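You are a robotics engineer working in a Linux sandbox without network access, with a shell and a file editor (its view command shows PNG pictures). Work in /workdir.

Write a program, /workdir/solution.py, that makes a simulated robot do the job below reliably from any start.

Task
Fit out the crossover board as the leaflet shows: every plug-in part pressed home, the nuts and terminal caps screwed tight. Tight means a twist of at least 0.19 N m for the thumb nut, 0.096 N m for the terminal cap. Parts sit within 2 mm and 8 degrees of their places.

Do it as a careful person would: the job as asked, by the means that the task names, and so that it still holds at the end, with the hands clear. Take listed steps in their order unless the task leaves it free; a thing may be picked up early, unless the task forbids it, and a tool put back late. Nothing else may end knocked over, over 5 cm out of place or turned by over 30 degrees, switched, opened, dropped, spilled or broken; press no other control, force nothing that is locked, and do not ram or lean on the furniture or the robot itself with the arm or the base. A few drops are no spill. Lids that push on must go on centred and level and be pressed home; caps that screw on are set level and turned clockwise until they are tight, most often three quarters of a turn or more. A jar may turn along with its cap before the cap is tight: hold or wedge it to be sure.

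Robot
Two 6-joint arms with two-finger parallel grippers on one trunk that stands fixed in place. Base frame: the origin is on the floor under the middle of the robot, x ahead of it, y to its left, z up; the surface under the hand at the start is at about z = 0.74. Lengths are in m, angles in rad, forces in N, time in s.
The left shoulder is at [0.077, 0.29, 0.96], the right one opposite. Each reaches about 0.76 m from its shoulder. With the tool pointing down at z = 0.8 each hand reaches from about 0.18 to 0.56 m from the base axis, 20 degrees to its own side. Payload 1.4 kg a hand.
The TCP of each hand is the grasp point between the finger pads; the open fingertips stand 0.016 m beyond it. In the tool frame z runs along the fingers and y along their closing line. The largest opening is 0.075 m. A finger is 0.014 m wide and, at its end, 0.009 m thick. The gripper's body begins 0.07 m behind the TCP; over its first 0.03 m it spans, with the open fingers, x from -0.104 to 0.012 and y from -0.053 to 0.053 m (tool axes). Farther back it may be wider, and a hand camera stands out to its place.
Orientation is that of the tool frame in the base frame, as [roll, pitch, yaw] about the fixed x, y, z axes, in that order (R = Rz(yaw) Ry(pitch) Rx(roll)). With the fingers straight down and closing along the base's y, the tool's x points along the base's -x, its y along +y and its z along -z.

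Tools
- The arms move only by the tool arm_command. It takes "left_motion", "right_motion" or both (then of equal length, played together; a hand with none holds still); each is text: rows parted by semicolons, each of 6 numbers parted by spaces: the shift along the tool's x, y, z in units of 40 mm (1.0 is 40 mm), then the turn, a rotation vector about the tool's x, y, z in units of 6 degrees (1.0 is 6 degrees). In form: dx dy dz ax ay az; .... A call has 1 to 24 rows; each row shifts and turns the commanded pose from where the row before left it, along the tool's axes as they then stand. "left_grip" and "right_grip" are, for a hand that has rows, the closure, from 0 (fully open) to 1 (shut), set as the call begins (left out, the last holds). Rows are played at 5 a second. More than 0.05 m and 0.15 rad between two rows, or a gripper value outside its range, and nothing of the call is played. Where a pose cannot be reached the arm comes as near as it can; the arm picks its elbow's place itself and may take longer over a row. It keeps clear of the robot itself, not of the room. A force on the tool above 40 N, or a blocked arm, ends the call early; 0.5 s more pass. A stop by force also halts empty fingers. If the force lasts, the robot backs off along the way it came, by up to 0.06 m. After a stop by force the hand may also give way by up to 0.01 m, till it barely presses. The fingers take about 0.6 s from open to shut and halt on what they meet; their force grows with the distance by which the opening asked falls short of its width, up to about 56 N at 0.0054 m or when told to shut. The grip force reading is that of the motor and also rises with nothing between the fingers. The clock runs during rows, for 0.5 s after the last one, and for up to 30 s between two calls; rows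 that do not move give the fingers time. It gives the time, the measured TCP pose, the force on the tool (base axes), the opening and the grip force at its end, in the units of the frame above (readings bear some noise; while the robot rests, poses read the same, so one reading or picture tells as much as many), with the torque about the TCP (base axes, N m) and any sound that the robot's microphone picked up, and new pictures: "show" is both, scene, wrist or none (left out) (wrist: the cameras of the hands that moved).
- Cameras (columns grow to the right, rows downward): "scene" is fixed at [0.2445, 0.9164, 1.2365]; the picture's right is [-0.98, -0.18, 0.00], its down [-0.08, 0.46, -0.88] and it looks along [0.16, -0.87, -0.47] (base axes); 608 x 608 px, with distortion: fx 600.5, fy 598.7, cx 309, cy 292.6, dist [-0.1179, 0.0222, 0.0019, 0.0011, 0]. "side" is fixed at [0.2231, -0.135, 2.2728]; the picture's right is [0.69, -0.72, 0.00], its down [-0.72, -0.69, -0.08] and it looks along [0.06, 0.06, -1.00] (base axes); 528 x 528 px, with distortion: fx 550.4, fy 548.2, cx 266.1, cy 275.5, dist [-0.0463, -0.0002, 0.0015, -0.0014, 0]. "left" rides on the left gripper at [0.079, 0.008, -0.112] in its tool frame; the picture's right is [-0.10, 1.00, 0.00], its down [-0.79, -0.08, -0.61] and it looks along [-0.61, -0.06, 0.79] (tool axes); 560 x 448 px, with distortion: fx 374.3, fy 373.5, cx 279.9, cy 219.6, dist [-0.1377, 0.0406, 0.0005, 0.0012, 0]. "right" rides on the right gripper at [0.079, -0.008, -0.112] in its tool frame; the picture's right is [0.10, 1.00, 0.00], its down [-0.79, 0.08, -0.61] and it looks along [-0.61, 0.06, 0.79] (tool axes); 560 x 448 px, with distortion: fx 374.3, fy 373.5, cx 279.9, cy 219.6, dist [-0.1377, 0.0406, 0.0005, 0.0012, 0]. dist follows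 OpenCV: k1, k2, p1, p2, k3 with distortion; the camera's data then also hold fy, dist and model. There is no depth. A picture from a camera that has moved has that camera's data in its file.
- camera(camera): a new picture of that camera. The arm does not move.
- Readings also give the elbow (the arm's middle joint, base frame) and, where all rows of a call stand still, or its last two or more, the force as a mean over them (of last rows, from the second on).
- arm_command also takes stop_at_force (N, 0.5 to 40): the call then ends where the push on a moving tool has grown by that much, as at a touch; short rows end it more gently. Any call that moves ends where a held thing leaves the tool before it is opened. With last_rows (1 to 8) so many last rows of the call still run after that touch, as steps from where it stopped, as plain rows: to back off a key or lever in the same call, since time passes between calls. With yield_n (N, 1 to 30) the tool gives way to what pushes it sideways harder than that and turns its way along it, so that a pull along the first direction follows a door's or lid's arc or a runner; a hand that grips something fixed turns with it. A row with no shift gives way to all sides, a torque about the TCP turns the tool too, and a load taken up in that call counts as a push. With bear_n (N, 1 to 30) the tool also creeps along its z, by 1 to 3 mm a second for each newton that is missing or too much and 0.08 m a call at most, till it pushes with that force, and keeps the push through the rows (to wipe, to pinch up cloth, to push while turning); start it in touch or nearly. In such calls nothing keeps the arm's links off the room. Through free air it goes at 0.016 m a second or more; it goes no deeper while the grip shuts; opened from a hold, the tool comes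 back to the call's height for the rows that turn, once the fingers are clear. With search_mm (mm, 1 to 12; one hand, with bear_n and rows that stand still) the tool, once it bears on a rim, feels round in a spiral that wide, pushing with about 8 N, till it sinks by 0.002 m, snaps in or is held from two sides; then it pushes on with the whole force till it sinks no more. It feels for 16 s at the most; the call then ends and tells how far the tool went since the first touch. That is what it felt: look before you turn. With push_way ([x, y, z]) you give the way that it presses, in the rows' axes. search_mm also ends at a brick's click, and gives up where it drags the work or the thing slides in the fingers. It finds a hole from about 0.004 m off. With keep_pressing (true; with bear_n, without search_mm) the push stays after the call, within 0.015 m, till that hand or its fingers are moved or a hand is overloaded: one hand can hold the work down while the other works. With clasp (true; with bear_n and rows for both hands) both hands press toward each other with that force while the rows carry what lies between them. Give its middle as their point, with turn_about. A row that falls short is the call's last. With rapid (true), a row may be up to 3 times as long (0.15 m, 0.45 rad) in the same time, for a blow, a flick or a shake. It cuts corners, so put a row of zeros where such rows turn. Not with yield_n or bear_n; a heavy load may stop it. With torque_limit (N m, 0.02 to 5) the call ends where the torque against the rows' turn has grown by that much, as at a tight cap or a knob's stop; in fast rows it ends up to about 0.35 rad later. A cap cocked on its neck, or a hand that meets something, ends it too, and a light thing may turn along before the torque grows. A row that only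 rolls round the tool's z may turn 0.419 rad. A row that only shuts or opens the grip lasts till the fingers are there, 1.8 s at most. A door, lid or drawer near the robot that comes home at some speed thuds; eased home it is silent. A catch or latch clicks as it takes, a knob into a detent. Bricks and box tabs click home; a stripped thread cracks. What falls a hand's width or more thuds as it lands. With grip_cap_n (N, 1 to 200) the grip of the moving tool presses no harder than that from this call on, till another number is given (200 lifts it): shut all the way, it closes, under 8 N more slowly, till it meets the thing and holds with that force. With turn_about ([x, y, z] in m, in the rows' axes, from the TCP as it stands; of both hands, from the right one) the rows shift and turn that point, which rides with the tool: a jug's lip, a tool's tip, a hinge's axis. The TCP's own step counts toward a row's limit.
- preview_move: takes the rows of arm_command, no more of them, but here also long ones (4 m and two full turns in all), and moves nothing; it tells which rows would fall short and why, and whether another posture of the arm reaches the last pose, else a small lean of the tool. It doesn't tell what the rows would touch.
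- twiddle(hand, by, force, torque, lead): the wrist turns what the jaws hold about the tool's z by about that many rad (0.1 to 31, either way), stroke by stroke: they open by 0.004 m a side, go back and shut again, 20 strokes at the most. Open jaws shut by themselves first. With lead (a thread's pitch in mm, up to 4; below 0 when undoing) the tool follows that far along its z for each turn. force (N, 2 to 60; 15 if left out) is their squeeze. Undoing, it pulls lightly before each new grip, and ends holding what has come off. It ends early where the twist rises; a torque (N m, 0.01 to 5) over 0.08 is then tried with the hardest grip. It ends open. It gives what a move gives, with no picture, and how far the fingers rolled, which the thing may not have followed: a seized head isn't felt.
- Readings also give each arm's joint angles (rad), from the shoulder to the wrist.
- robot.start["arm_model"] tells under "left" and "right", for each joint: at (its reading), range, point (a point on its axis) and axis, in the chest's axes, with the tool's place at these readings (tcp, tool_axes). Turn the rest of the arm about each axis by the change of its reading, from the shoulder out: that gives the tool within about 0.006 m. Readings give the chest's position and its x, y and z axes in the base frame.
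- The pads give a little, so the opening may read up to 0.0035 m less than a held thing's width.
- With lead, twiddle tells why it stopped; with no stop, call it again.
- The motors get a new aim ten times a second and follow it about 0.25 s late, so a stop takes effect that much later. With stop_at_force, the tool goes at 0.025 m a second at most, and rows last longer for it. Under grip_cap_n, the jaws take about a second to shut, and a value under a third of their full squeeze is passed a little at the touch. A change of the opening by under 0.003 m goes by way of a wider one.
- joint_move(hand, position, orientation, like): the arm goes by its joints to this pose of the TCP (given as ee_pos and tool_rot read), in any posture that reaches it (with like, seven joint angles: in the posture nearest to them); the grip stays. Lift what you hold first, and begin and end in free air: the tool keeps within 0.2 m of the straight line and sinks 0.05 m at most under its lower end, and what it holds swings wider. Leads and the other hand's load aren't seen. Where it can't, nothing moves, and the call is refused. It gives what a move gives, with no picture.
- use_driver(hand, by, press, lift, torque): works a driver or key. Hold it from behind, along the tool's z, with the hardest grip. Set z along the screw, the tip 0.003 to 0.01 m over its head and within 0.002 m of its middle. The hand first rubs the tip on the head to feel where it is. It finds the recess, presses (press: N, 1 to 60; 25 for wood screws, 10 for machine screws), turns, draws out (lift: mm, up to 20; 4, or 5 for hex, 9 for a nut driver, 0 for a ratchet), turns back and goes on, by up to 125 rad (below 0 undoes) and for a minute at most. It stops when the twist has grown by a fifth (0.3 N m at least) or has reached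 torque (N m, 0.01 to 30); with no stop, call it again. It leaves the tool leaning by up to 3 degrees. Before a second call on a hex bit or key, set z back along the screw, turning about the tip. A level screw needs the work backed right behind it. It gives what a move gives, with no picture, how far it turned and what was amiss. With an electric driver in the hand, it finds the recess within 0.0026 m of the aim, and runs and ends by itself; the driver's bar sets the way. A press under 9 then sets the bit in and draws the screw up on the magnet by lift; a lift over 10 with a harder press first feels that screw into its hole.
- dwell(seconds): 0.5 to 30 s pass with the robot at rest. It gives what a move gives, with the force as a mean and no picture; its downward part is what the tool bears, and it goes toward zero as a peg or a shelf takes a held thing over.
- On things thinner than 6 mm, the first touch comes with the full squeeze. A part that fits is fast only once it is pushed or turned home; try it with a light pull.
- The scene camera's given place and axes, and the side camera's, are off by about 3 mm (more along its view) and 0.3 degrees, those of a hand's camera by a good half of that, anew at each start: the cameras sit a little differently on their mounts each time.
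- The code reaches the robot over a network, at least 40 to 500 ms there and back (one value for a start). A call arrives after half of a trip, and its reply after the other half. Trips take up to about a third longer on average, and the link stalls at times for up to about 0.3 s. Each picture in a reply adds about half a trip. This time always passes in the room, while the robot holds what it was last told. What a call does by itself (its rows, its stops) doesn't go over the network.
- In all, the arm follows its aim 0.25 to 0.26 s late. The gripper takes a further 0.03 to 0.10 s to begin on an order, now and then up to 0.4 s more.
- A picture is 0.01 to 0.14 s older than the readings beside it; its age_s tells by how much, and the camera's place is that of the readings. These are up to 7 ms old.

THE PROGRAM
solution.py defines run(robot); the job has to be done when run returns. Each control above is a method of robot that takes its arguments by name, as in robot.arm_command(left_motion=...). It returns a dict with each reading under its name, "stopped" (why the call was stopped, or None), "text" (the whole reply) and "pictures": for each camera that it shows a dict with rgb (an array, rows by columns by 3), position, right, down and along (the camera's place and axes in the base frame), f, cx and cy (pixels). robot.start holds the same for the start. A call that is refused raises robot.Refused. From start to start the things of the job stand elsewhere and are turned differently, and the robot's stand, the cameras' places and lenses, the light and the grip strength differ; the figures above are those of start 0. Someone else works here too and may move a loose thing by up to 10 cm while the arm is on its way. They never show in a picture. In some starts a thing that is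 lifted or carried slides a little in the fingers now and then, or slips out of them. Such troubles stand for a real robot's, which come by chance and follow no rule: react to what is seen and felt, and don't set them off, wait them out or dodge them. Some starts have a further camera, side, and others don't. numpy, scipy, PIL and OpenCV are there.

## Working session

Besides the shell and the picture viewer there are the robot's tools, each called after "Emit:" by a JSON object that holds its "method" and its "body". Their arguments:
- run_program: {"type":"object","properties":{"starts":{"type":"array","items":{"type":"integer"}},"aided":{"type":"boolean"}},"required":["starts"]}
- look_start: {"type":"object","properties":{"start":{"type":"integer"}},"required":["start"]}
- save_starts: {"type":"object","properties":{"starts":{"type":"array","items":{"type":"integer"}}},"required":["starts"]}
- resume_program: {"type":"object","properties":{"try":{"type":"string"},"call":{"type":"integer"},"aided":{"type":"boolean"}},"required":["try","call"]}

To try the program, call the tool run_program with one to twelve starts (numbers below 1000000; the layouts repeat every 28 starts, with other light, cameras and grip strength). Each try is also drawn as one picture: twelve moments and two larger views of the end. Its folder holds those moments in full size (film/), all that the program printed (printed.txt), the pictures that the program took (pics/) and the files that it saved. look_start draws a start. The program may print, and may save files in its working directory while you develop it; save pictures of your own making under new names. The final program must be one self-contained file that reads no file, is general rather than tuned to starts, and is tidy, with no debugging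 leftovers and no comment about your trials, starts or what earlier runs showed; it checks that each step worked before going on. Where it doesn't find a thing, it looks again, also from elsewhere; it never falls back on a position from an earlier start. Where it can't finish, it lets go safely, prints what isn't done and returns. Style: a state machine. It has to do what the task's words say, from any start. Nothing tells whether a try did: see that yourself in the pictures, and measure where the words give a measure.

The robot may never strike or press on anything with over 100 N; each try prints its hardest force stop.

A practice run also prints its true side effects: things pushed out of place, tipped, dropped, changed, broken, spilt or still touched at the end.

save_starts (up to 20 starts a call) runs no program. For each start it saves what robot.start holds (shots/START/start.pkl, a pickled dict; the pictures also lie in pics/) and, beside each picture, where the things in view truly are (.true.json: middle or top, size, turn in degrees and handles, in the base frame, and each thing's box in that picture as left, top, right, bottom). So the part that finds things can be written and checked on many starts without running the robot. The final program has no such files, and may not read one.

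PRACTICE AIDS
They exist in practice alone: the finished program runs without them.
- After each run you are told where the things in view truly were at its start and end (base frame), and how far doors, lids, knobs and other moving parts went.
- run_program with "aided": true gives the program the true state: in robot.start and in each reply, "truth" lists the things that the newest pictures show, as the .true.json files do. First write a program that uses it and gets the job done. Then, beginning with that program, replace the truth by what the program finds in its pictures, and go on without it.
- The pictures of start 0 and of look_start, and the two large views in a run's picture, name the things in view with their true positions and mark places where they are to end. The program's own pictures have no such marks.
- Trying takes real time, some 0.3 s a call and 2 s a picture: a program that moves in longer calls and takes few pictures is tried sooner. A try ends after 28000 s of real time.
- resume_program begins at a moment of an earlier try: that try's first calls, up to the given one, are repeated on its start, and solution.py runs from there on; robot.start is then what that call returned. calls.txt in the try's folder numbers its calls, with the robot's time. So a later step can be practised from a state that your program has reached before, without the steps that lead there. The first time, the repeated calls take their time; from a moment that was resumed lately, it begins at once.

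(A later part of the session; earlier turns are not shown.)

```bash
cd /workdir && cat src/k_see.py
```

```text
from j_grasp import *
from contextlib import suppress
from itertools import product


# ------------------------------------------------------------------- looking

BENCH = np.array([[TABLE_FRONT + 4, -560], [335, 595]])
LOOKALIKES = (CEMENT, LOAD)


class Looker(Planner):
    """Finds the board, the leaflet and the parts, and measures them."""

    def __init__(self, robot):
        super().__init__(robot)
        self.leaflet = self.last_seen = None
        self.spares, self.mistaken = [], []

    def find_leaflet(self, views, margin):
        """Take the leaflet for an obstacle, which reaches margin mm beyond what the views suggest."""
        picture = self.robot.start['pictures']['scene']
        low, high = np.array([(50, -340), (380, 340)])
        if self.leaflet is not None:
            low, high = np.maximum(low, self.leaflet[:2, 3] - 130), np.minimum(high, self.leaflet[:2, 3] + 130)
            points = apply(self.leaflet, leaflet_probes()[0][:, 0])
            views = sorted(views, key=lambda view: -view.sees(view.project(points)).sum())[:8]
        self.leaflet = search_leaflet([View(picture, self.calibration.arms['base'] @ camera_pose(picture))] + views, low, high)
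        self.backdrop = [BACK_OF_BENCH, Solid(self.leaflet @ shift([57, 0, 140]), [62 + margin / 4, 216 + margin, 165])]

    def seat_cameras(self):
        for arm in self.arms:
            view = self.view(arm, self.robot.start['pictures'][arm.side])
            seat, support, information = fit_seat(view, arm.side, arm.opening)
            if support > 0.4:
                self.calibration.seats[arm.side] = (seat, np.linalg.cholesky(information).T)
        self.calibration.fit()

    def lock_on(self, arm):
        """Search a view from high above for the board, and take it as the arm's first sighting."""
        calibration, views = self.calibration, []
        for _ in range(6):
            for joints in self.viewpoints(arm, np.zeros(3), (300, 350), (55, 85), views, (8, 16)):
                views.append(self.view(arm, self.picture(arm.side, self.go_alone(arm, joints))))
                view, fits = views[-1], []
                area = min(3 * calibration.doubt(arm.side, arm.joints), 130)
                for view.pose in search_board(view, area, np.array([-5, -2.5, 0, 2.5, 5]) * DEG)[:4]:
                    fits.append(track_board(view, FITTINGS, 8) or (None, None, 0))
                view.pose, information, good = max(fits, key=lambda fit: fit[2])[:3]
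                if good >= 40:
                    calibration.add(arm.side, arm.joints, arm.sense, view.pose, information)
                    calibration.fit(4)
                    return view
                view.pose = arm.pose @ arm.mount
        raise Trouble('the board is not to be found')

    def calibrate(self, arm, count):
        """Look at the board in the postures about which the least is known."""
        views = []
        for _ in range(count):
            target = np.array([0, self.random.uniform(-70, 70), 0])
            choices = self.viewpoints(arm, target, (190, 260), (50, 88), count=40)
            if choices:
                doubts = np.array([self.calibration.doubt(arm.side, joints) for joints in choices])
                with suppress(NoWay):
                    views.append(self.look_from(arm, choices[np.argmin(np.abs(doubts - 4))]))
        return views

    def find_board(self):
        self.seat_cameras()
        self.find_leaflet([], 80)
        views = []
        for arm in self.arms:
            views.append(self.lock_on(arm))
            self.find_leaflet(views, 60)
            views += self.calibrate(arm, 5)
        return views

    def nearer_arm(self, point):
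        return min(self.arms, key=lambda arm: norm(arm.foot[:3, 3] - point))

    def survey(self, area, views):
        """Add to the views until each spot of an area of the table has been seen from two sides."""
        spots = np.stack(np.meshgrid(*map(np.arange, area[0] + 5, area[1], (25, 25)), TABLE + 8), -1).reshape(-1, 3)
        spots = spots[gaps(np.c_[spots, np.zeros(len(spots))][:, None], self.backdrop) > 10]
        lens = {arm: self.view(arm, self.robot.start['pictures'][arm.side]) for arm in self.arms}

        def shows(view):
            return view.sees(view.project(spots)) & (norm(spots - view.eye) < 430) & (unit(view.eye - spots)[:, 2] > 0.68)

        wanted = np.maximum(2 - sum((shows(view) for view in views), np.zeros(len(spots))), 0)
        for _ in range(26):
            if np.sum(wanted ** 2) <= 0.015 * len(spots):
                break
            side = spots[np.argmax(wanted * (2000 + spots[:, 1])), 1]
            targets = self.random.choice(spots, 3, p=unit(wanted * np.exp((spots[:, 1] - side).clip(None, 0) / 120)) ** 2)
            options = []
            for target in targets:
                arm = self.nearer_arm(target)
                for joints in self.viewpoints(arm, target, (250, 340), (55, 88), aims=(0, 14), count=8):
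                    lens[arm].pose = self.calibration.camera(arm.side, joints)
                    fresh = min([norm(view.eye - lens[arm].eye) for view in views] + [80]) / 80
                    options.append((fresh * shows(lens[arm]) @ wanted ** 2, arm, joints))
            gain, arm, joints = max(options, key=lambda option: option[0], default=(0, None, None))
            if gain:
                with suppress(NoWay):
                    views.append(self.look_from(arm, joints))
                    wanted = np.maximum(wanted - shows(views[-1]), 0)
            else:
                wanted[norm(spots[:, None] - targets).min(1) < 40] = 0
        return views

    def take_stock(self, area, views):
        """Replace what is known of the loose parts in an area of the table by what the views show."""
        x, y = np.meshgrid(*map(np.arange, area[0], area[1], (3.0, 3.0)), indexing='ij')
        grid = np.stack([x, y, np.where((np.abs(x) < 95) & (np.abs(y) < 150), 8, -6)], -1)
        dots = np.concatenate([grid, 0 * grid[..., :1]], -1)[..., None, :]
        known = self.loose() + self.spares
        inside = [part for part in known if np.all((part.pose[:2, 3] > area[0] + 10) & (part.pose[:2, 3] < area[1] - 10))]
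        self.parts, self.spares = [part for part in self.parts if part not in known], []
        total, weights = colour_maps(views, grid, self.backdrop[1:] + self.things())
        total *= ((gaps(dots, self.backdrop[1:]) > 12) & (x > TABLE_FRONT + 8))[..., None]
        for colours, count in product((HUES, ('black', 'white'), ('grey',)), (2, 5)):
            total *= gaps(dots, self.things())[..., None] > 4
            kinds = [kind for kind in KINDS if kind.colour in colours and self.missing(kind)]
            spots = [(kind, *spot) for kind in kinds
                     for spot in colour_spots(kind, total, weights, grid, self.missing(kind) + (3 if colours is HUES else 5))]
            spots += [(part.kind, part.pose[:3, 3], 0.5) for part in inside if part.kind in kinds
                      and not any(kind is part.kind and norm((spot - part.pose[:3, 3])[:2]) < 6 for kind, spot, _ in spots)]
            found = [self.sight(*spot, views, count) for spot in spots]
            found += [part for part in known if part.kind in kinds and part not in inside + self.spares]
            for part in sorted(filter(None, found), key=lambda part: -part.score):
                if not self.is_taken(part):
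                    (self.parts if self.missing(part.kind) else self.spares).append(part)

    def loose(self):
        return [part for part in self.parts if not part.place and part.in_hand is None]

    def missing(self, kind):
        return max(sum(place.kind is kind for place in PLACES) - sum(part.kind is kind for part in self.parts), 0)

    def is_taken(self, part):
        """Whether something else is known to be where the part seems to lie."""
        middle, lying = part.pose[:3, 3], [each for each in self.parts if each.in_hand is None]
        core = place_balls(part.pose, part_balls(part.kind) * [0.55, 0.55, 0.55, 0])
        return (gaps(core, [each.solids[0] for each in lying if not each.rough]) < -1
                or any(norm(each.pose[:2, 3] - middle[:2]) < 16 for each in lying)
                or any(kind is part.kind and norm(spot - middle) < 12 for kind, spot in self.mistaken))

    def sight(self, kind, spot, clarity, views, count):
        """The part near the spot, if it is there, as the best two of the count nearest views show it."""
        ring, solids = spot + norm(kind.half) * np.array([EX, EY, -EX, -EY]), BOARD + RAILS + self.things()
        merits = [view.sees(view.project(ring)).mean() ** 2 * view.scale(spot) * unit(view.eye - spot)[2] ** 2 for view in views]
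        fits = []
        for view in [views[k] for k in np.argsort(merits)[::-1][:count] if merits[k] > 0.2]:
            pose, support = self.fit_resting(kind, [view], spot, 13 if kind.colour == 'grey' else 9, solids, 2)
            fits.append((support, likeness(kind, pose, [view], solids), pose, view))
        if not fits:
            return None
        fits = sorted(fits, key=lambda fit: -fit[0] - fit[1])[:2]
        support, colour = np.mean([fit[:2] for fit in fits], 0)
        part = Part(kind, max(fits, key=lambda fit: fit[0])[2], support + colour + clarity, support < 0.64)
        self.orient(part, [fit[3] for fit in fits], solids)
        return part if support > 0.3 and colour > 0.15 and support + colour > 0.62 else None

    @staticmethod
    def fit_resting(kind, views, spot, reach, solids, count):
        """The best fit to the views of a part that rests on the table, the board or a rail, and its support."""
        x, y = spot[:2]
        edge = gaps(np.array([[x, y, -1, 0]]), BOARD + RAILS)
        levels = [TABLE] * bool(edge > -0.5 or max(abs(x) - 90, abs(y) - 145) > 0) + [0] * bool(edge < reach)
        poses = np.concatenate([resting_poses(kind, x, y, level) for level in levels])
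        moves = square_grid(reach, 1.5, (-1.5, 1.5) if len(views) > 1 else (0,))
        scores = outline_scores(kind, views, poses, moves, solids)
        if not kind.pitch:
            scores *= 0.85 + 0.15 * poses[:, 2, 2:3]
        fits = [fit_part(kind, views, pose, spread_along(inv(pose), [5, 5, 2], [1, 1, 8]), solids, (4, 3, 2))[:2]
                for pose in best_few(poses, moves, scores, count)]
        return max(fits, key=lambda fit: fit[1])

    @staticmethod
    def fit_leaning(kind, views, spot, solids):
        """The best fit to the views of a part in any attitude, and its support."""
        poses, moves = leaning_poses(kind, spot), square_grid(10, 2, np.arange(-8, 15, 2))
        fits = [fit_part(kind, views, pose, spread_along(np.eye(4), [4] * 3, [10] * 3), solids, (6, 4, 3, 2))[:2]
                for pose in best_few(poses, moves, outline_scores(kind, views, poses, moves, solids, 1.0), 10)]
        corners = np.c_[body_edges(kind)[0][:, -1], np.zeros(len(body_edges(kind)[0]))]
        sunk = [-gaps(place_balls(pose, corners), [TABLE_TOP] + BOARD + RAILS) for pose, _ in fits]
        return max(((pose, support - 0.04 * max(depth - 2, 0)) for (pose, support), depth in zip(fits, sunk)), key=lambda fit: fit[1])

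    @staticmethod
    def orient(part, views, solids):
        """Turn the part's pose so that it has its top where the views show it; a coil is the same either way up."""
        kind, poses = part.kind, part.pose @ turnings(part.kind)
        evidence = top_evidence(kind, views, poses, solids) if kind.pitch or kind.torque else 9 * poses[:, 2, 2]
        part.pose = poses[np.argmax(evidence + 2 * bool(kind.torque) * (poses[:, 2, 2] > 0.9))]
        part.oriented = lead_of_best(evidence, poses) > 4 and kind is not CAN
        if kind.torque:
            part.pose = fit_part(kind, views, part.pose, spread_along(np.eye(4), [1.5] * 3, [0.5] * 3), solids)[0]

    def measure(self, part, views, leaning):
        """Fit a loose part, or one that looks like it, to close views; tell whether they bear it out."""
        spot, fits = part.pose[:3, 3], []
        solids = BOARD + RAILS + [solid for solid in self.things(part) if solid.distance(spot) > 2]
        unfitted = [kind for kind in LOOKALIKES if any(place.kind is kind and not self.filled(place) for place in PLACES)]
        for kind in unfitted if part.kind in unfitted and not part.sure else [part.kind]:
            pose, support = self.fit_resting(kind, views, spot, 12, solids, 5)
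            if leaning:
                other, better = self.fit_leaning(kind, views, spot, solids)
                pose, support = (other, better) if better > support + 0.04 else (pose, support)
            fits.append((support, kind, pose))
        support, kind, pose = max(fits, key=lambda fit: fit[0] + 0.03 * (fit[1] is part.kind))
        colour = likeness(kind, pose, views, solids)
        if support < 0.42 or colour < (0.0 if kind in LOOKALIKES and support > 0.6 else 0.12 if kind is LOAD else 0.25):
            return False
        part.kind, part.pose, part.score, part.rough = kind, pose, support + colour + 1, support < 0.68 and not leaning
        part.sure = support > 0.68
        self.orient(part, views, solids)
        return True

    def filled(self, place):
        return next((part for part in self.parts if part.place is place), None)

    def look_closely(self, point, count, views=()):
        """The views, and count more of a point from other sides."""
        arm, views = self.nearer_arm(point), list(views)
        for _ in range(count):
            views += [self.look_from(arm, joints) for joints in self.viewpoints(arm, point, apart_from=views)]
        return views

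    def is_seated(self, part, views):
        """Whether the views bear out that a part is where it was put."""
        kind, solids = part.kind, BOARD + self.things(part)
        pose, support, _ = fit_part(kind, views, part.pose, spread_along(np.eye(4), [1, 1, 3], [1, 1, 2]), solids)
        off = (pose - part.pose)[:3, 3]
        coloured = kind.colour not in HUES or likeness(kind, pose, views, solids) > 0.15
        return support > 0.45 and norm(off[:2]) < 2 and abs(off[2]) < 2.5 and coloured

    def confirm(self, part, views):
        """Whether a part is where it was put, as the views or else fresh ones show."""
        return self.is_seated(part, views) or self.is_seated(part, self.look_closely(part.pose[:3, 3], 3))

    def inspect(self, part):
        """Look at a loose part from close by, and tell whether it is there."""
        views, there = [], False
        for count in (2, 1):
            views = self.look_closely(part.pose[:3, 3], count, views)
            there = bool(views) and self.measure(part, views, count == 1)
            propped = gaps(place_balls(part.pose, part_balls(part.kind)), BOARD + RAILS + self.things(part)) < 3
            if there and not (part.rough or propped):
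                break
        for other in self.parts:
            if there and other.rough and norm(other.pose[:3, 3] - part.pose[:3, 3]) < 70:
                self.measure(other, views, True)
        return there
```

```bash
cd /workdir && cat src/l_work.py
```

```text
from k_see import *


# ------------------------------------------------------------------ handling

FULL_GRIP, GENTLE_GRIP = 200, 20


class Handler(Looker):
    """Picks parts up, looks at them in the hand, passes them on and lays them aside."""

    @property
    def holder(self):
        return next((arm for arm in self.arms if arm.load), None)

    def check_hold(self, arm, view, shifts=(2, 0.4, 2), turns=(0.7, 4, 0.7)):
        """Measure with a hand's own camera how the part sits in its fingers, and tell whether it has moved in them.

        That camera tells little along its line of sight, so a large change has to fit much better than a small one."""
        part = arm.load
        kind, pose, axes = part.kind, arm.pose @ part.in_hand, inv(part.in_hand)
        x, _, z = (part.in_hand - arm.mount)[:3, 3]
        slight = spread_along(axes @ turn(1, np.arctan2(x, z)), (1, 0.3, 0.4), (0.3, 0.5, 0.3))
        near, support, _ = fit_part(kind, [view], pose, slight, radii=(4, 3, 2))
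        far, better = refit(kind, view, pose, spread_along(axes, shifts, turns))
        first, second = (view.project(apply(fit, part_balls(kind)[:, :3])) for fit in (near, far))
        gain = (better - support) * (norm(first - second).max() > 1.5 * view.scale(pose[:3, 3]))
        moved = gain > 0.2 and support < 0.48
        part.in_hand, part.steady = inv(arm.pose) @ (far if moved else near), support > 0.42 and gain < 0.17
        return moved

    def close_in(self, arm, part, grasp):
        """Bring the open fingers round a part; they are lined up with it before their tips get there."""
        arm.clear_opening = arm.opening
        depth = FINGER_TIP + 3 - apply(inv(grasp), part_balls(part.kind)[:, :3])[:, 2].min()
        backs = [min(depth, APPROACH - 8)] + [7] * bool(depth > 18) + [0]
        for back in backs:
            tool = part.pose @ grasp @ shift([0, 0, -back])
            for allowed in (3.5, 4.5):
                self.slide(arm, tool, 0.35 if back == backs[0] else 0.15, hold=1)
                if norm(self.settle(arm, tool)) < allowed:
                    break
            else:
                raise Trouble('the fingers have met something')

    def take(self, arm, part, widths, force=FULL_GRIP):
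        """Shut the fingers on a part that is between the widths wide. It comes to lie in the middle between them, and
        square to the pads where the opening tells of its flanks."""
        kind = part.kind
        self.grip(arm, 0, hold=1 if force == FULL_GRIP else 4, grip_cap_n=force)
        if not widths[0] - 4.5 < arm.opening < widths[1] + 1.5:
            raise Trouble(f'the fingers have missed the {kind.name}')
        part.in_hand = hold = inv(arm.pose) @ part.pose
        flanks = [unit(hold[1, :3] * [1, 1, 0])] if kind.round else [EX, EY, -EX, -EY]
        ways = [hold[:3, :3] @ flank for flank in flanks if -4.5 < arm.opening - norm(flank * kind.size) < 1.5]
        way = max([way for way in ways if way[1] > 0.55], key=lambda way: way[1], default=EY)
        hold[:3, :3] = Rotation.from_rotvec(np.cross(way, EY) / np.sinc(np.arccos(min(way[1], 1)) / np.pi)).as_matrix() @ hold[:3, :3]
        hold[1, 3] = (arm.opening + 1.5 - np.abs(hold[1, :3]) @ kind.size) / 2 * np.round(hold[1, 2])
        for each in self.arms:
            each.load = part if each is arm else None

    def let_go(self, arm):
        part, arm.load = arm.load, None
        part.pose, part.in_hand = arm.pose @ part.in_hand, None
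        arm.clear_opening = arm.opening + 2 * MARGINS[2] + 2

    def rise(self, arm):
        """How far a hand has to rise for its part to be clear of the things next to it."""
        balls = place_balls(arm.pose @ arm.load.in_hand, part_balls(arm.load.kind))
        middle = np.append(balls[:, :2].mean(0), balls[:, 2].min())
        tops = [(solid.centre + solid.extent)[2] for solid in self.things() if solid.distance(middle) < 12]
        return max([30] + [top + 10 - middle[2] for top in tops])

    def withdraw(self, arm, **options):
        """Take a hand out of a tight spot: with a load it rises, without one it opens and backs off."""
        if not arm.load and arm.opening < arm.clear_opening - 1.5:
            self.play({arm: arm.joints[None]}, {arm: arm.clear_opening}, hold=1, grip_cap_n=FULL_GRIP)
        goal = shift([0, 0, self.rise(arm)]) @ arm.pose if arm.load else arm.pose @ shift([0, 0, -APPROACH + 5])
        path = np.clip(arm.solve(between(arm.pose, goal, 8)), JOINT_LOW, JOINT_HIGH)
        arm.clear_opening = None
        return self.follow({arm: path}, 0.3, hold=1, **options)

    def get_clear(self):
        """After a mishap, give up a part that has left the fingers, and take the hands out of tight spots."""
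        self.call('dwell', seconds=0.6)
        for arm in self.arms:
            if arm.has_lost_load:
                self.parts.remove(arm.load)
                arm.load, self.last_seen = None, arm.pose[:3, 3]
        for arm in self.arms:
            if arm.clear_opening is not None:
                self.withdraw(arm)

    def pick_up(self, arm, part, grasp):
        kind, grasps = part.kind, Grasps(part.kind, grasp[None])
        width, margin = grasps.width[0], self.margins(arm, part, grasps)[0][0]
        square = np.abs(grasp[2, 1]) < 0.02 and (kind.round or np.abs(grasp[:2, 1]).max() > 0.999)
        reply = self.go_alone(arm, arm.solve(part.pose @ grasp @ shift([0, 0, -APPROACH])), min(width + 2 * margin, OPEN))
        view, solids = self.look(arm, reply), BOARD + RAILS + self.things(part)
        pose, support = refit(kind, view, part.pose, spread_along(inv(part.pose), [2, 2, 0.7], [0.5, 0.5, 2]), solids)
        if support < 0.3 or norm((pose - part.pose)[:3, 3]) > 6 or (kind.colour in HUES and likeness(kind, pose, [view], solids) < 0.1):
            raise Trouble(f'the {kind.name} is not where it was')
        part.pose = pose
        self.close_in(arm, part, grasp)
        self.take(arm, part, (width, width) if square else (min(kind.size), width), FULL_GRIP if square else GENTLE_GRIP)
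        view = self.look(arm, self.withdraw(arm, show='wrist'))
        self.check_hold(arm, view, *() if square else ((2, 2, 1), (2, 4, 8)))

    def meet(self, giver, stands, opening):
        """Take both arms to the first of the stands that they can get to; returns the reply."""
        taker = self.other(giver)
        for offer, wait in islice(stands, 6):
            with suppress(NoWay):
                return self.travel({giver: offer, taker: wait}, {taker: opening}, show='wrist')
        raise Trouble('the hands cannot meet')

    def watches(self, arm, sides, farthest):
        """Stands at which the other hand's camera looks at the held part from one of its sides."""
        viewer, draw = self.other(arm), lambda low, high: self.random.uniform(low, high, 400)
        tools = (self.random.choice(sides, 400) @ shift(draw(160, farthest)[:, None] * EZ) @ turn(0, np.pi)
                 @ turn(2, draw(-np.pi, np.pi)) @ turn(0, -draw(4, 16) * DEG) @ inv(viewer.mount))
        tools = tools[hands_gap(arm.load.in_hand @ tools, arm.opening, OPEN) > 23]
        if len(tools):
            for offer, watch in self.meetings(arm, inv(arm.load.in_hand), self.random.choice(tools, 6000), 0):
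                if self.room_between({arm: offer, viewer: watch}, {arm: arm.opening, viewer: OPEN}) > 22:
                    yield offer, watch

    def present(self, arm, used):
        """Hold a part up to the other hand's camera so that its pins show, from a side not yet used; returns that view.

        The can is shown from nearly straight below, other parts from about their own level."""
        part, viewer = arm.load, self.other(arm)
        kind, grasp = part.kind, inv(part.in_hand)
        hand, body = Hand(grasp, arm.opening), Solid(np.eye(4), kind.half, kind.round)
        pins = np.vstack([pin_strokes(kind).reshape(-1, 3) * end for end in ((1,) if kind.round else (1, -1))])
        best, leeway = (165 * DEG, 15 * DEG) if kind is CAN else (90 * DEG, 53 * DEG)
        slants = self.random.uniform(-1, 1, 100)
        sides = turn(2, self.random.uniform(-np.pi, np.pi, 100)) @ turn(1, best + leeway * slants)
        merits = [np.mean(~hand.hides(160 * way, pins) & ~body.hides(160 * way, pins)) - 0.8 * abs(slant) * leeway
                  - np.mean(hand.hides(160 * way, part_balls(kind)[:, :3])) - 0.5 * sum(norm(way - side) < 0.6 * leeway for side in used)
                  for way, slant in zip(sides[:, :3, 2], slants)]
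        stands = (stand for count in range(4, 64, 3) for stand in self.watches(arm, sides[np.argsort(merits)[-count:]], 196 + count))
        return self.look(viewer, self.meet(arm, stands, OPEN))

    def showings(self, arm, count):
        """Views of a held part from several sides, each with the part's pose in it and its support; they also correct the hold."""
        part, used = arm.load, []
        for _ in range(count):
            view, own, steady = self.present(arm, used), self.look(arm), part.steady
            steady &= not self.check_hold(arm, own)
            held, axes = arm.pose @ part.in_hand, inv(part.in_hand)
            pose, support = refit(part.kind, view, held, spread_along(axes, [2.5] * 3, [1, 3 if steady else 8, 1]))
            slips = spread_along(axes, (1, 0, 1), (0, 1 / DEG, 0))
            slip = slips @ untwist(inv(held) @ pose)
            if support > 0.55 and (not steady or abs(slip[4]) > 4 * DEG):
                part.in_hand = part.in_hand @ twist(slip @ slips)
                self.check_hold(arm, own, turns=(0.7, 0.7, 0.7))
            part.steady |= steady or support > 0.58 - 0.08 * part.moves
            used.append(unit(apply(inv(pose), view.eye)))
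            yield view, pose, support

    def find_roll(self, arm):
        """Turn the can's pose in the hand so that it has its pins where two views of its bottom agree that they are."""
        part, angles, found = arm.load, np.arange(0, 180, 0.5) * DEG, []
        for view, pose, _ in self.showings(arm, 5):
            evidence = roll_evidence(view, pose, turn(2, angles))
            if evidence is None:
                part.in_hand, found = part.in_hand @ turn(0, np.pi), []
            elif evidence.max() > 0.15:
                roll = angles[np.argmax(evidence)]
                near = [wrap(other - roll, np.pi) for other in found if abs(wrap(other - roll, np.pi)) < 4 * DEG]
                found.append(roll)
                if near:
                    part.in_hand = part.in_hand @ turn(2, roll + np.mean(near + [0]))
                    return
        raise Trouble('the pins of the can capacitor are not to be seen')

    def find_top(self, arm):
        """Turn a part's pose in the hand so that it has its top where it is seen."""
        part, turns, evidence = arm.load, turnings(arm.load.kind), 0
        for view, pose, support in self.showings(arm, 3):
            if part.kind.weight:
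                evidence = np.array([2, 0])
            else:
                evidence = evidence + support * top_evidence(part.kind, [view], pose @ turns)
            if lead_of_best(evidence, turns) > 1.5 + bool(part.kind.torque) and (part.steady or np.argmax(evidence)):
                break
        part.in_hand = part.in_hand @ turns[np.argmax(evidence)]
        if np.argmax(evidence) and part.kind.torque:
            next(self.showings(arm, 1))

    def examine(self, arm):
        """Find out with both hands' cameras how the part sits in the fingers, and which way up."""
        (self.find_roll if arm.load.kind is CAN else self.find_top)(arm)
        arm.load.oriented = True

    def hand_over(self, giver, taken):
        """Pass a part on to the other hand's grasp taken, unless it has shifted so that the hands would touch."""
        taker, part = self.other(giver), giver.load
        width, before = Grasps(part.kind, taken[None]).width[0], part.in_hand
        stands = (stand for _ in range(10) for stand in self.meetings(giver, inv(before), taken))
        reply = self.meet(giver, stands, width + 2 * MARGINS[1])
        views = [self.look(arm, reply) for arm in (giver, taker)]
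        self.check_hold(giver, views[0])
        if hands_apart(part.kind, inv(part.in_hand), Grasps(part.kind, taken[None]))[0] < 0.5:
            return
        part.pose, support = refit(part.kind, views[1], giver.pose @ part.in_hand, spread_along(np.eye(4), [1.5] * 3, [1] * 3))
        if support < 0.25:
            raise Trouble(f'the {part.kind.name} is not where it should be')
        self.close_in(taker, part, taken)
        self.take(taker, part, (width, width))
        giver.clear_opening, taker.clear_opening = giver.opening + 2 * MARGINS[2] + 2, None
        self.grip(giver, giver.clear_opening, grip_cap_n=FULL_GRIP)
        reply = self.follow({arm: self.line(arm, arm.pose @ shift([0, 0, -25])) for arm in self.arms}, 0.3, show='wrist')
        giver.clear_opening = None
        self.check_hold(taker, self.look(taker, reply))
        part.oriented &= part.kind is not CAN

    def lay_aside(self, arm):
        """Put the part on the open table, where it can best be taken from to its place."""
        part, options = arm.load, []
        place = min((place for place in PLACES if place.kind is part.kind), key=lambda place: bool(self.filled(place)))
        goal = (arm.pose[:3, 3] + place.pose[:3, 3]) / 2 if part.kind.pitch else place.pose[:3, 3]
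        for pose in islice(self.free_places(arm, part, goal), 14):
            options.append((self.best_way(Part(part.kind, pose), place)[1] + 0.15 * len(options), pose))
            if np.isfinite([cost for cost, _ in options]).sum() > 5:
                break
        if not options:
            raise Trouble(f'there is no room for the {part.kind.name}')
        pose = min(options, key=lambda option: option[0])[1]
        reply = self.go_alone(arm, arm.solve(shift([0, 0, 28]) @ pose @ inv(part.in_hand)))
        self.check_hold(arm, self.look(arm, reply))
        arm.clear_opening = arm.opening
        self.slide(arm, shift([0, 0, 0.5]) @ pose @ inv(part.in_hand), 0.2, hold=1)
        self.press(arm, part.in_hand[:3, 3], [0, 0, -2], rows=2)
        self.let_go(arm)
        part.moves += 1
        self.withdraw(arm)
```

```bash
cd /workdir && cat src/m_fit.py src/n_main.py
```

```text
from l_work import *


# ------------------------------------------------------------------- fitting

LIGHT_GRIP = 10


def chance_to_enter(kind, guesses, spots, blur):
    """The chance that a part goes in at each of the spots, if the right one is each of the guesses (x, y and turn)."""
    off = np.abs(guesses - spots[..., None, :])
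    miss = np.hypot(off[..., 0] + off[..., 2] * kind.pitch / 2, off[..., 1])
    return 0.45 - 0.45 * np.tanh((miss - (1.1 if kind.pitch else 1.5 if kind.torque else 2.2)) / blur)


class Fitter(Handler):
    """Plugs parts in, sets them on their studs and screws them down."""

    @staticmethod
    def offset(arm, pose):
        """Where the part in the hand is from a pose: x, y and turn, and its height."""
        off = untwist(inv(pose) @ arm.pose @ arm.load.in_hand)
        return off[[0, 1, 5]], off[2]

    def touch_down(self, arm, pose, spot, top, bottom):
        """Lower the part at a spot near the pose, from the height top until it rests or reaches the height bottom."""
        part = arm.load
        heights = np.concatenate([[top] * 2, np.arange(top, bottom, -2.0), [bottom]])
        path = arm.solve(pose @ shift([[*spot[:2], z] for z in heights]) @ turn(2, spot[2]) @ inv(part.in_hand))
        aims = arm.aims(np.vstack([pace({arm: np.array([arm.joints, path[0]])}, 0.4)[arm], path]))
        strain = arm.strain(path[-1], part.in_hand[:3, 3], [0, 0, -1.5])
        self.play({arm: np.vstack([aims, aims[-1] + np.outer([0.5, 1], strain)])}, hold=2)

    @property
    def has_snapped(self):
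        return self.sounds.count('snap') > self.sounds.count('pop')

    def press_home(self, arm, pose):
        """Press a plug-in part that rests on its socket, and tell whether it has snapped in."""
        point, rest = arm.load.in_hand[:3, 3], self.offset(arm, pose)[1]
        for force in (17, 26):
            self.press(arm, point, [0, 0, -force])
            if self.has_snapped or self.offset(arm, pose)[1] > rest - 0.2 * force - 2:
                break
        self.press(arm, point, [0, 0, -1])
        return self.has_snapped

    def slip_over(self, arm, place, pose):
        """Let a coil slide down its stud, with a wiggle where it sticks; tell whether it has taken the stud."""
        (spot, height), wiggles = self.offset(arm, pose), [3 * EX, -3 * EX, 3 * EY, -3 * EY]
        while height > 2.5:
            self.touch_down(arm, pose, spot, height, max(height - 10, -1))
            before, (spot, height) = height, self.offset(arm, pose)
            if height > before - 2:
                if height > place.lift - 8 or not wiggles:
                    break
                spot += wiggles.pop()
        return height < 14

    def find_way_in(self, arm, place, pose):
        """Set the part down at the likeliest spots, one after the other, until it goes into its socket or onto its stud."""
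        kind, lift, self.sounds = place.kind, place.lift, []
        turn_doubt = (2.5 if kind.round else 1.2) * DEG * bool(kind.pitch)
        guesses = np.clip(self.random.standard_t(4, (1500, 3)), -4, 4) * [1.1, 1.1, turn_doubt]
        weights, bias, spot, highest = np.ones(len(guesses)), np.zeros(3), np.zeros(3), lift - 2.5
        for _ in range(10):
            self.touch_down(arm, pose, spot + bias, lift + 7, lift - (2 if kind.pitch else 6))
            landed, height = self.offset(arm, pose)
            chances, highest = chance_to_enter(kind, guesses, landed, 0.5), max(highest, height)
            worth = chances @ weights > 0.2 * np.max(chance_to_enter(kind, guesses, guesses[:200], 1.0) @ weights)
            if not kind.pitch:
                if height < lift - 3 and (kind.torque or self.slip_over(arm, place, pose)):
                    return
            elif arm.adrift or (height < highest - 3 and not self.has_snapped):
                break
            elif worth and self.press_home(arm, pose):
                return
            if worth or not kind.pitch:
                weights *= 1 - chances
            bias = np.clip(bias + 0.5 * (spot - landed), [-4, -4, -4 * DEG], [4, 4, 4 * DEG])
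            spot = guesses[np.argmax(chance_to_enter(kind, guesses, guesses[:200], 1.0) @ weights)]
        raise Trouble(f'the {kind.name} does not go in')

    def put_in(self, arm, place):
        """Take the part in the hand to its place; a nut or cap is given its first turn."""
        part, kind, before = arm.load, place.kind, arm.load.in_hand
        (cost,), (pose,), (span,) = self.fitting(arm, place, Grasps(kind, inv(before)[None]))
        if not np.isfinite(cost):
            raise Trouble(f'the {kind.name} cannot be fitted from this grasp')
        reply = self.go_alone(arm, arm.solve(shift([0, 0, place.lift + 15]) @ pose @ inv(before)))
        moved = self.check_hold(arm, self.look(arm, reply))
        if (moved and part.failures < 3) or not (part.steady or part.failures):
            raise Trouble(f'the {kind.name} has moved in the fingers')
        arm.clear_opening = arm.opening
        self.find_way_in(arm, place, pose)
        height = self.offset(arm, pose)[1] * bool(kind.torque)
        if kind.torque:
            self.swing(arm, shift([0, 0, height]) @ pose, inv(part.in_hand), 0, -span, push=2, speed=1, torque_limit=0.1)
        self.press(arm, part.in_hand[:3, 3], [0, 0, 0])
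        self.let_go(arm)
        part.pose, part.place, part.rough = shift([0, 0, height]) @ pose, place, False
        return self.look(arm, self.withdraw(arm, show='wrist'))

    def swing(self, arm, pose, grasp, start, end, push=0.0, wait=0, speed=1.8, **options):
        """Turn the hand round a part at the pose, after wait rows for the fingers; returns the reply."""
        rows = pace({arm: arm.solve(pose @ turn(2, np.linspace(start, end, 20)) @ grasp)}, speed)[arm]
        aims = arm.aims(rows) + arm.strain(rows, inv(grasp)[:3, 3], [0, 0, -push])
        return self.play({arm: np.vstack([arm.aim] * wait + [aims])}, hold=1, rapid=speed > 1,
                         expected=['torque grew', 'left the tool'], **options)

    @staticmethod
    def swung(arm, pose, grasp):
        """How far the hand has turned clockwise from the pose."""
        now = inv(pose) @ arm.pose @ inv(grasp)
        return (0.5 - np.arctan2(now[1, 0], now[0, 0])) % (2 * np.pi) - 0.5

    def screw_down(self, part):
        """Turn a nut or cap that sits on its stud, stroke by stroke, until it is tight."""
        place, kind = part.place, part.kind
        grasps, options = head_grasps(kind), []
        for arm in self.arms:
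            costs, poses, spans = self.fitting(arm, place, grasps)
            best = np.argmin(costs + grasps.cost)
            options.append((costs[best] + grasps.cost[best], arm, grasps.poses[best], poses[best], spans[best]))
        cost, arm, grasp, seat, span = min(options, key=lambda option: option[0])
        if not np.isfinite(cost):
            raise Trouble(f'the {kind.name} is out of reach')
        height, wide = part.pose[2, 3] - seat[2, 3], kind.size[0] + 2 * MARGINS[0]
        part.pose = pose = shift([0, 0, height]) @ seat
        self.look(arm, self.go_alone(arm, arm.solve(pose @ grasp @ shift([0, 0, -APPROACH])), wide))
        self.close_in(arm, part, grasp)
        arm.trim = np.eye(4)
        torque = 1.6 * kind.torque + 0.1
        for stroke in range(int((height + 3) / kind.lead * 2 * np.pi / span) + 3):
            reply = self.swing(arm, pose, grasp, 0, -span, push=1.5 * (stroke == 0), wait=4,
                               grips={arm: 0}, grip_cap_n=LIGHT_GRIP, torque_limit=0.1)
            if arm.opening < kind.size[0] - 5:
                raise Trouble(f'the {kind.name} is not on its stud')
            if reply['stopped'] or height < -1:
                if self.wrench(arm, pose, grasp, span, torque):
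                    part.pose = place.pose
                    return self.look(arm, self.withdraw(arm, show='wrist'))
                torque = max(0.9 * torque, 1.4 * kind.torque)
            angle = self.swung(arm, pose, grasp)
            height -= kind.lead * angle / (2 * np.pi)
            part.pose = pose = shift([0, 0, max(height, 0)]) @ seat
            self.swing(arm, pose, grasp, -angle, 0, wait=2, grips={arm: wide})
        raise Trouble(f'the {kind.name} does not get tight')

    def wrench(self, arm, pose, grasp, span, torque):
        """Twist slowly with the full grip for as long as the stroke lasts; tell whether the part stands up to the torque."""
        self.grip(arm, 0, grip_cap_n=FULL_GRIP, hold=2)
        angle, stopped = self.swung(arm, pose, grasp), False
        for _ in range(8):
            if angle > span - 10 * DEG:
                break
            stops = self.swing(arm, pose, grasp, -angle, -min(angle + 40 * DEG, span), speed=0.25, torque_limit=torque)['stopped']
            before, angle = angle, self.swung(arm, pose, grasp)
            if stopped and stops and angle - before < 6 * DEG:
                return True
            stopped = bool(stops)
        return False
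from m_fit import *
from collections import Counter
from enum import Enum, auto


# --------------------------------------------------------- the state machine

class State(Enum):
    FIND_BOARD = auto()
    SURVEY = auto()
    CHOOSE = auto()
    LOCATE = auto()
    SEARCH = auto()
    PICK = auto()
    EXAMINE = auto()
    DECIDE = auto()
    SET_DOWN = auto()
    FIT = auto()
    TIGHTEN = auto()
    RECOVER = auto()
    REVIEW = auto()
    FINISH = auto()
    END = auto()


MOST_FAILURES = 12


class Job:
    """Fits out the board place by place. Each state is a method of the same name that returns the next state."""

    def __init__(self, robot):
        self.rig = Fitter(robot)
        self.done, self.failures = set(), Counter()
        self.views, self.surveyed = [], False
        self.place = self.part = None
        self.passes = self.reviews = 0

    def run(self):
        state = State.FIND_BOARD
        while state is not State.END:
            state = self.step(state)

    def step(self, state):
        try:
            return getattr(self, state.name.lower())()
        except Trouble as trouble:
            print(f'{state.name}: {trouble}')
            self.failures[self.place] += 1
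            if self.part:
                self.part.failures += 1
            return State.RECOVER if self.failures[self.place] < MOST_FAILURES + 4 else State.FINISH

    def find_board(self):
        self.views = self.rig.find_board()
        return State.SURVEY

    def survey(self):
        rig = self.rig
        rig.survey(BENCH, self.views)
        rig.find_leaflet(self.views, 0)
        rig.take_stock(BENCH, self.views)
        self.views, self.surveyed = [], True
        return State.CHOOSE

    def choose(self):
        """Go on with the first open place in the leaflet's order; a nut needs its coil."""
        self.part = None
        for self.place in PLACES:
            below = [place for place in PLACES if (place.x, place.y) == (self.place.x, self.place.y) and place.z < self.place.z]
            if self.place not in self.done and self.failures[self.place] < MOST_FAILURES and self.done.issuperset(below):
                return State.TIGHTEN if self.rig.filled(self.place) else State.LOCATE
        self.place = None
        return State.REVIEW

    def locate(self):
        rig, kind = self.rig, self.place.kind
        parts = [part for part in rig.loose() if part.kind is kind or (kind in LOOKALIKES and part.kind in LOOKALIKES and not part.sure)]
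        if not parts:
            return State.SEARCH
        self.part = part = min(parts, key=lambda part: (part.kind is not kind, part.failures, -part.score))
        if not rig.inspect(part):
            rig.parts.remove(part)
            rig.mistaken.append((part.kind, part.pose[:3, 3]))
            rig.last_seen = part.pose[:3, 3]
            return State.SEARCH
        if part.kind is not kind:
            part.sure = True
            return State.LOCATE
        off = (part.pose - self.place.pose)[:3, 3]
        if norm(off[:2]) > 2 or part.pose[2, 2] < 0.99 or off[2] > (self.place.lift - 2 if kind.torque else 2):
            return State.PICK
        part.place, part.rough = self.place, False
        if not kind.torque:
            self.done.add(self.place)
        return State.CHOOSE

    def search(self):
        """Look around where a part was last seen, or else over the whole bench."""
        rig, area = self.rig, BENCH
        if rig.last_seen is None:
            rig.mistaken.clear()
        else:
            area = np.clip(rig.last_seen[:2] + [[-140], [140]], *BENCH)
        self.failures[self.place] += 1 if rig.last_seen is not None else 2
        rig.last_seen = None
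        rig.take_stock(area, rig.survey(area, []))
        return State.CHOOSE

    def pick(self):
        """Take the part up; if it cannot be reached, move the nearest one away."""
        rig, self.passes = self.rig, 0
        way, _ = rig.best_way(self.part, self.place)
        start = way[0] if way else rig.best_shift(self.part)
        if start is None:
            middle = self.part.pose[:3, 3]
            others = [part for part in rig.loose() if part is not self.part and norm(part.pose[:3, 3] - middle) < 90]
            self.part = min(others, key=lambda part: norm(part.pose[:3, 3] - middle) + 30 * part.failures, default=None)
            start = self.part and rig.inspect(self.part) and rig.best_shift(self.part)
        if not start:
            raise Trouble(f'the {self.place.kind.name} cannot be reached')
        rig.pick_up(start[0], self.part, start[1])
        if not way:
            return State.SET_DOWN
        return State.DECIDE if self.part.steady and self.part.oriented else State.EXAMINE

    def examine(self):
        self.rig.examine(self.rig.holder)
        return State.DECIDE if self.part.steady else State.SET_DOWN

    def decide(self):
        """Fit the part from the present grasp if that will do; else pass it to the other hand, or lay it aside."""
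        rig, arm, part = self.rig, self.rig.holder, self.part
        most = max(4 - self.passes, 0) if part.kind.pitch or part.in_hand[2, 2] > -0.6 else 0
        way = rig.plan_way(self.place, {arm: Grasps(part.kind, inv(part.in_hand)[None])}, min(most, 3))[0]
        if way is None:
            return State.SET_DOWN
        if len(way) == 1:
            return State.FIT if part.oriented else State.EXAMINE
        self.passes += 1
        rig.hand_over(arm, way[1][1])
        return State.DECIDE if part.steady else State.EXAMINE

    def set_down(self):
        self.failures[self.place] += 1
        self.rig.lay_aside(self.rig.holder)
        return State.CHOOSE

    def fit(self):
        self.check(self.rig.put_in(self.rig.holder, self.place))
        if not self.place.kind.torque:
            self.done.add(self.place)
        return State.CHOOSE

    def tighten(self):
        self.part = part = self.rig.filled(self.place)
        if self.failures[self.place]:
            self.check(*self.rig.look_closely(part.pose[:3, 3], 2))
        self.check(self.rig.screw_down(part))
        self.done.add(self.place)
        return State.CHOOSE

    def check(self, *views):
        if not self.rig.confirm(self.part, views):
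            self.reopen(self.part)
            raise Trouble(f'the {self.part.kind.name} does not sit as it should')

    def recover(self):
        """Get the hands clear, and find out what they still hold."""
        rig = self.rig
        rig.get_clear()
        if not self.surveyed:
            return State.SURVEY if self.views else State.FIND_BOARD
        if not rig.holder:
            return State.CHOOSE if rig.last_seen is None else State.SEARCH
        return State.SET_DOWN if self.part.kind is not self.place.kind or self.part.failures % 4 == 0 else State.EXAMINE

    def review(self):
        """Look the board over, and give each place that is still open another chance."""
        rig, self.reviews = self.rig, self.reviews + 1
        if self.reviews > 2:
            return State.FINISH
        for y in (100, 0, -100):
            views = rig.look_closely(np.array([0, y, 15]), 2)
            for part in [part for part in rig.parts if part.place in self.done and abs(np.clip(part.place.y, -100, 100) - y) <= 50]:
                if not rig.confirm(part, views):
                    print(f'REVIEW: the {part.kind.name} is not in its place')
                    self.reopen(part)
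        self.failures.clear()
        return State.FINISH if self.done.issuperset(PLACES) else State.CHOOSE

    def reopen(self, part):
        self.done.discard(part.place)
        part.place, part.rough = None, True

    def finish(self):
        """Lay down what is still held, park the arms and tell what is not done."""
        rig = self.rig
        for _ in range(3):
            try:
                rig.get_clear()
                if rig.holder:
                    rig.lay_aside(rig.holder)
                rig.travel({arm: PARKED[arm.side] for arm in rig.arms})
                break
            except Trouble as trouble:
                print(f'FINISH: {trouble}')
        for place in PLACES:
            if place not in self.done:
                print(f'Not done: the {place.kind.name} at x = {place.x} mm, y = {place.y} mm on the board')
        return State.END


def run(robot):
    Job(robot).run()
```

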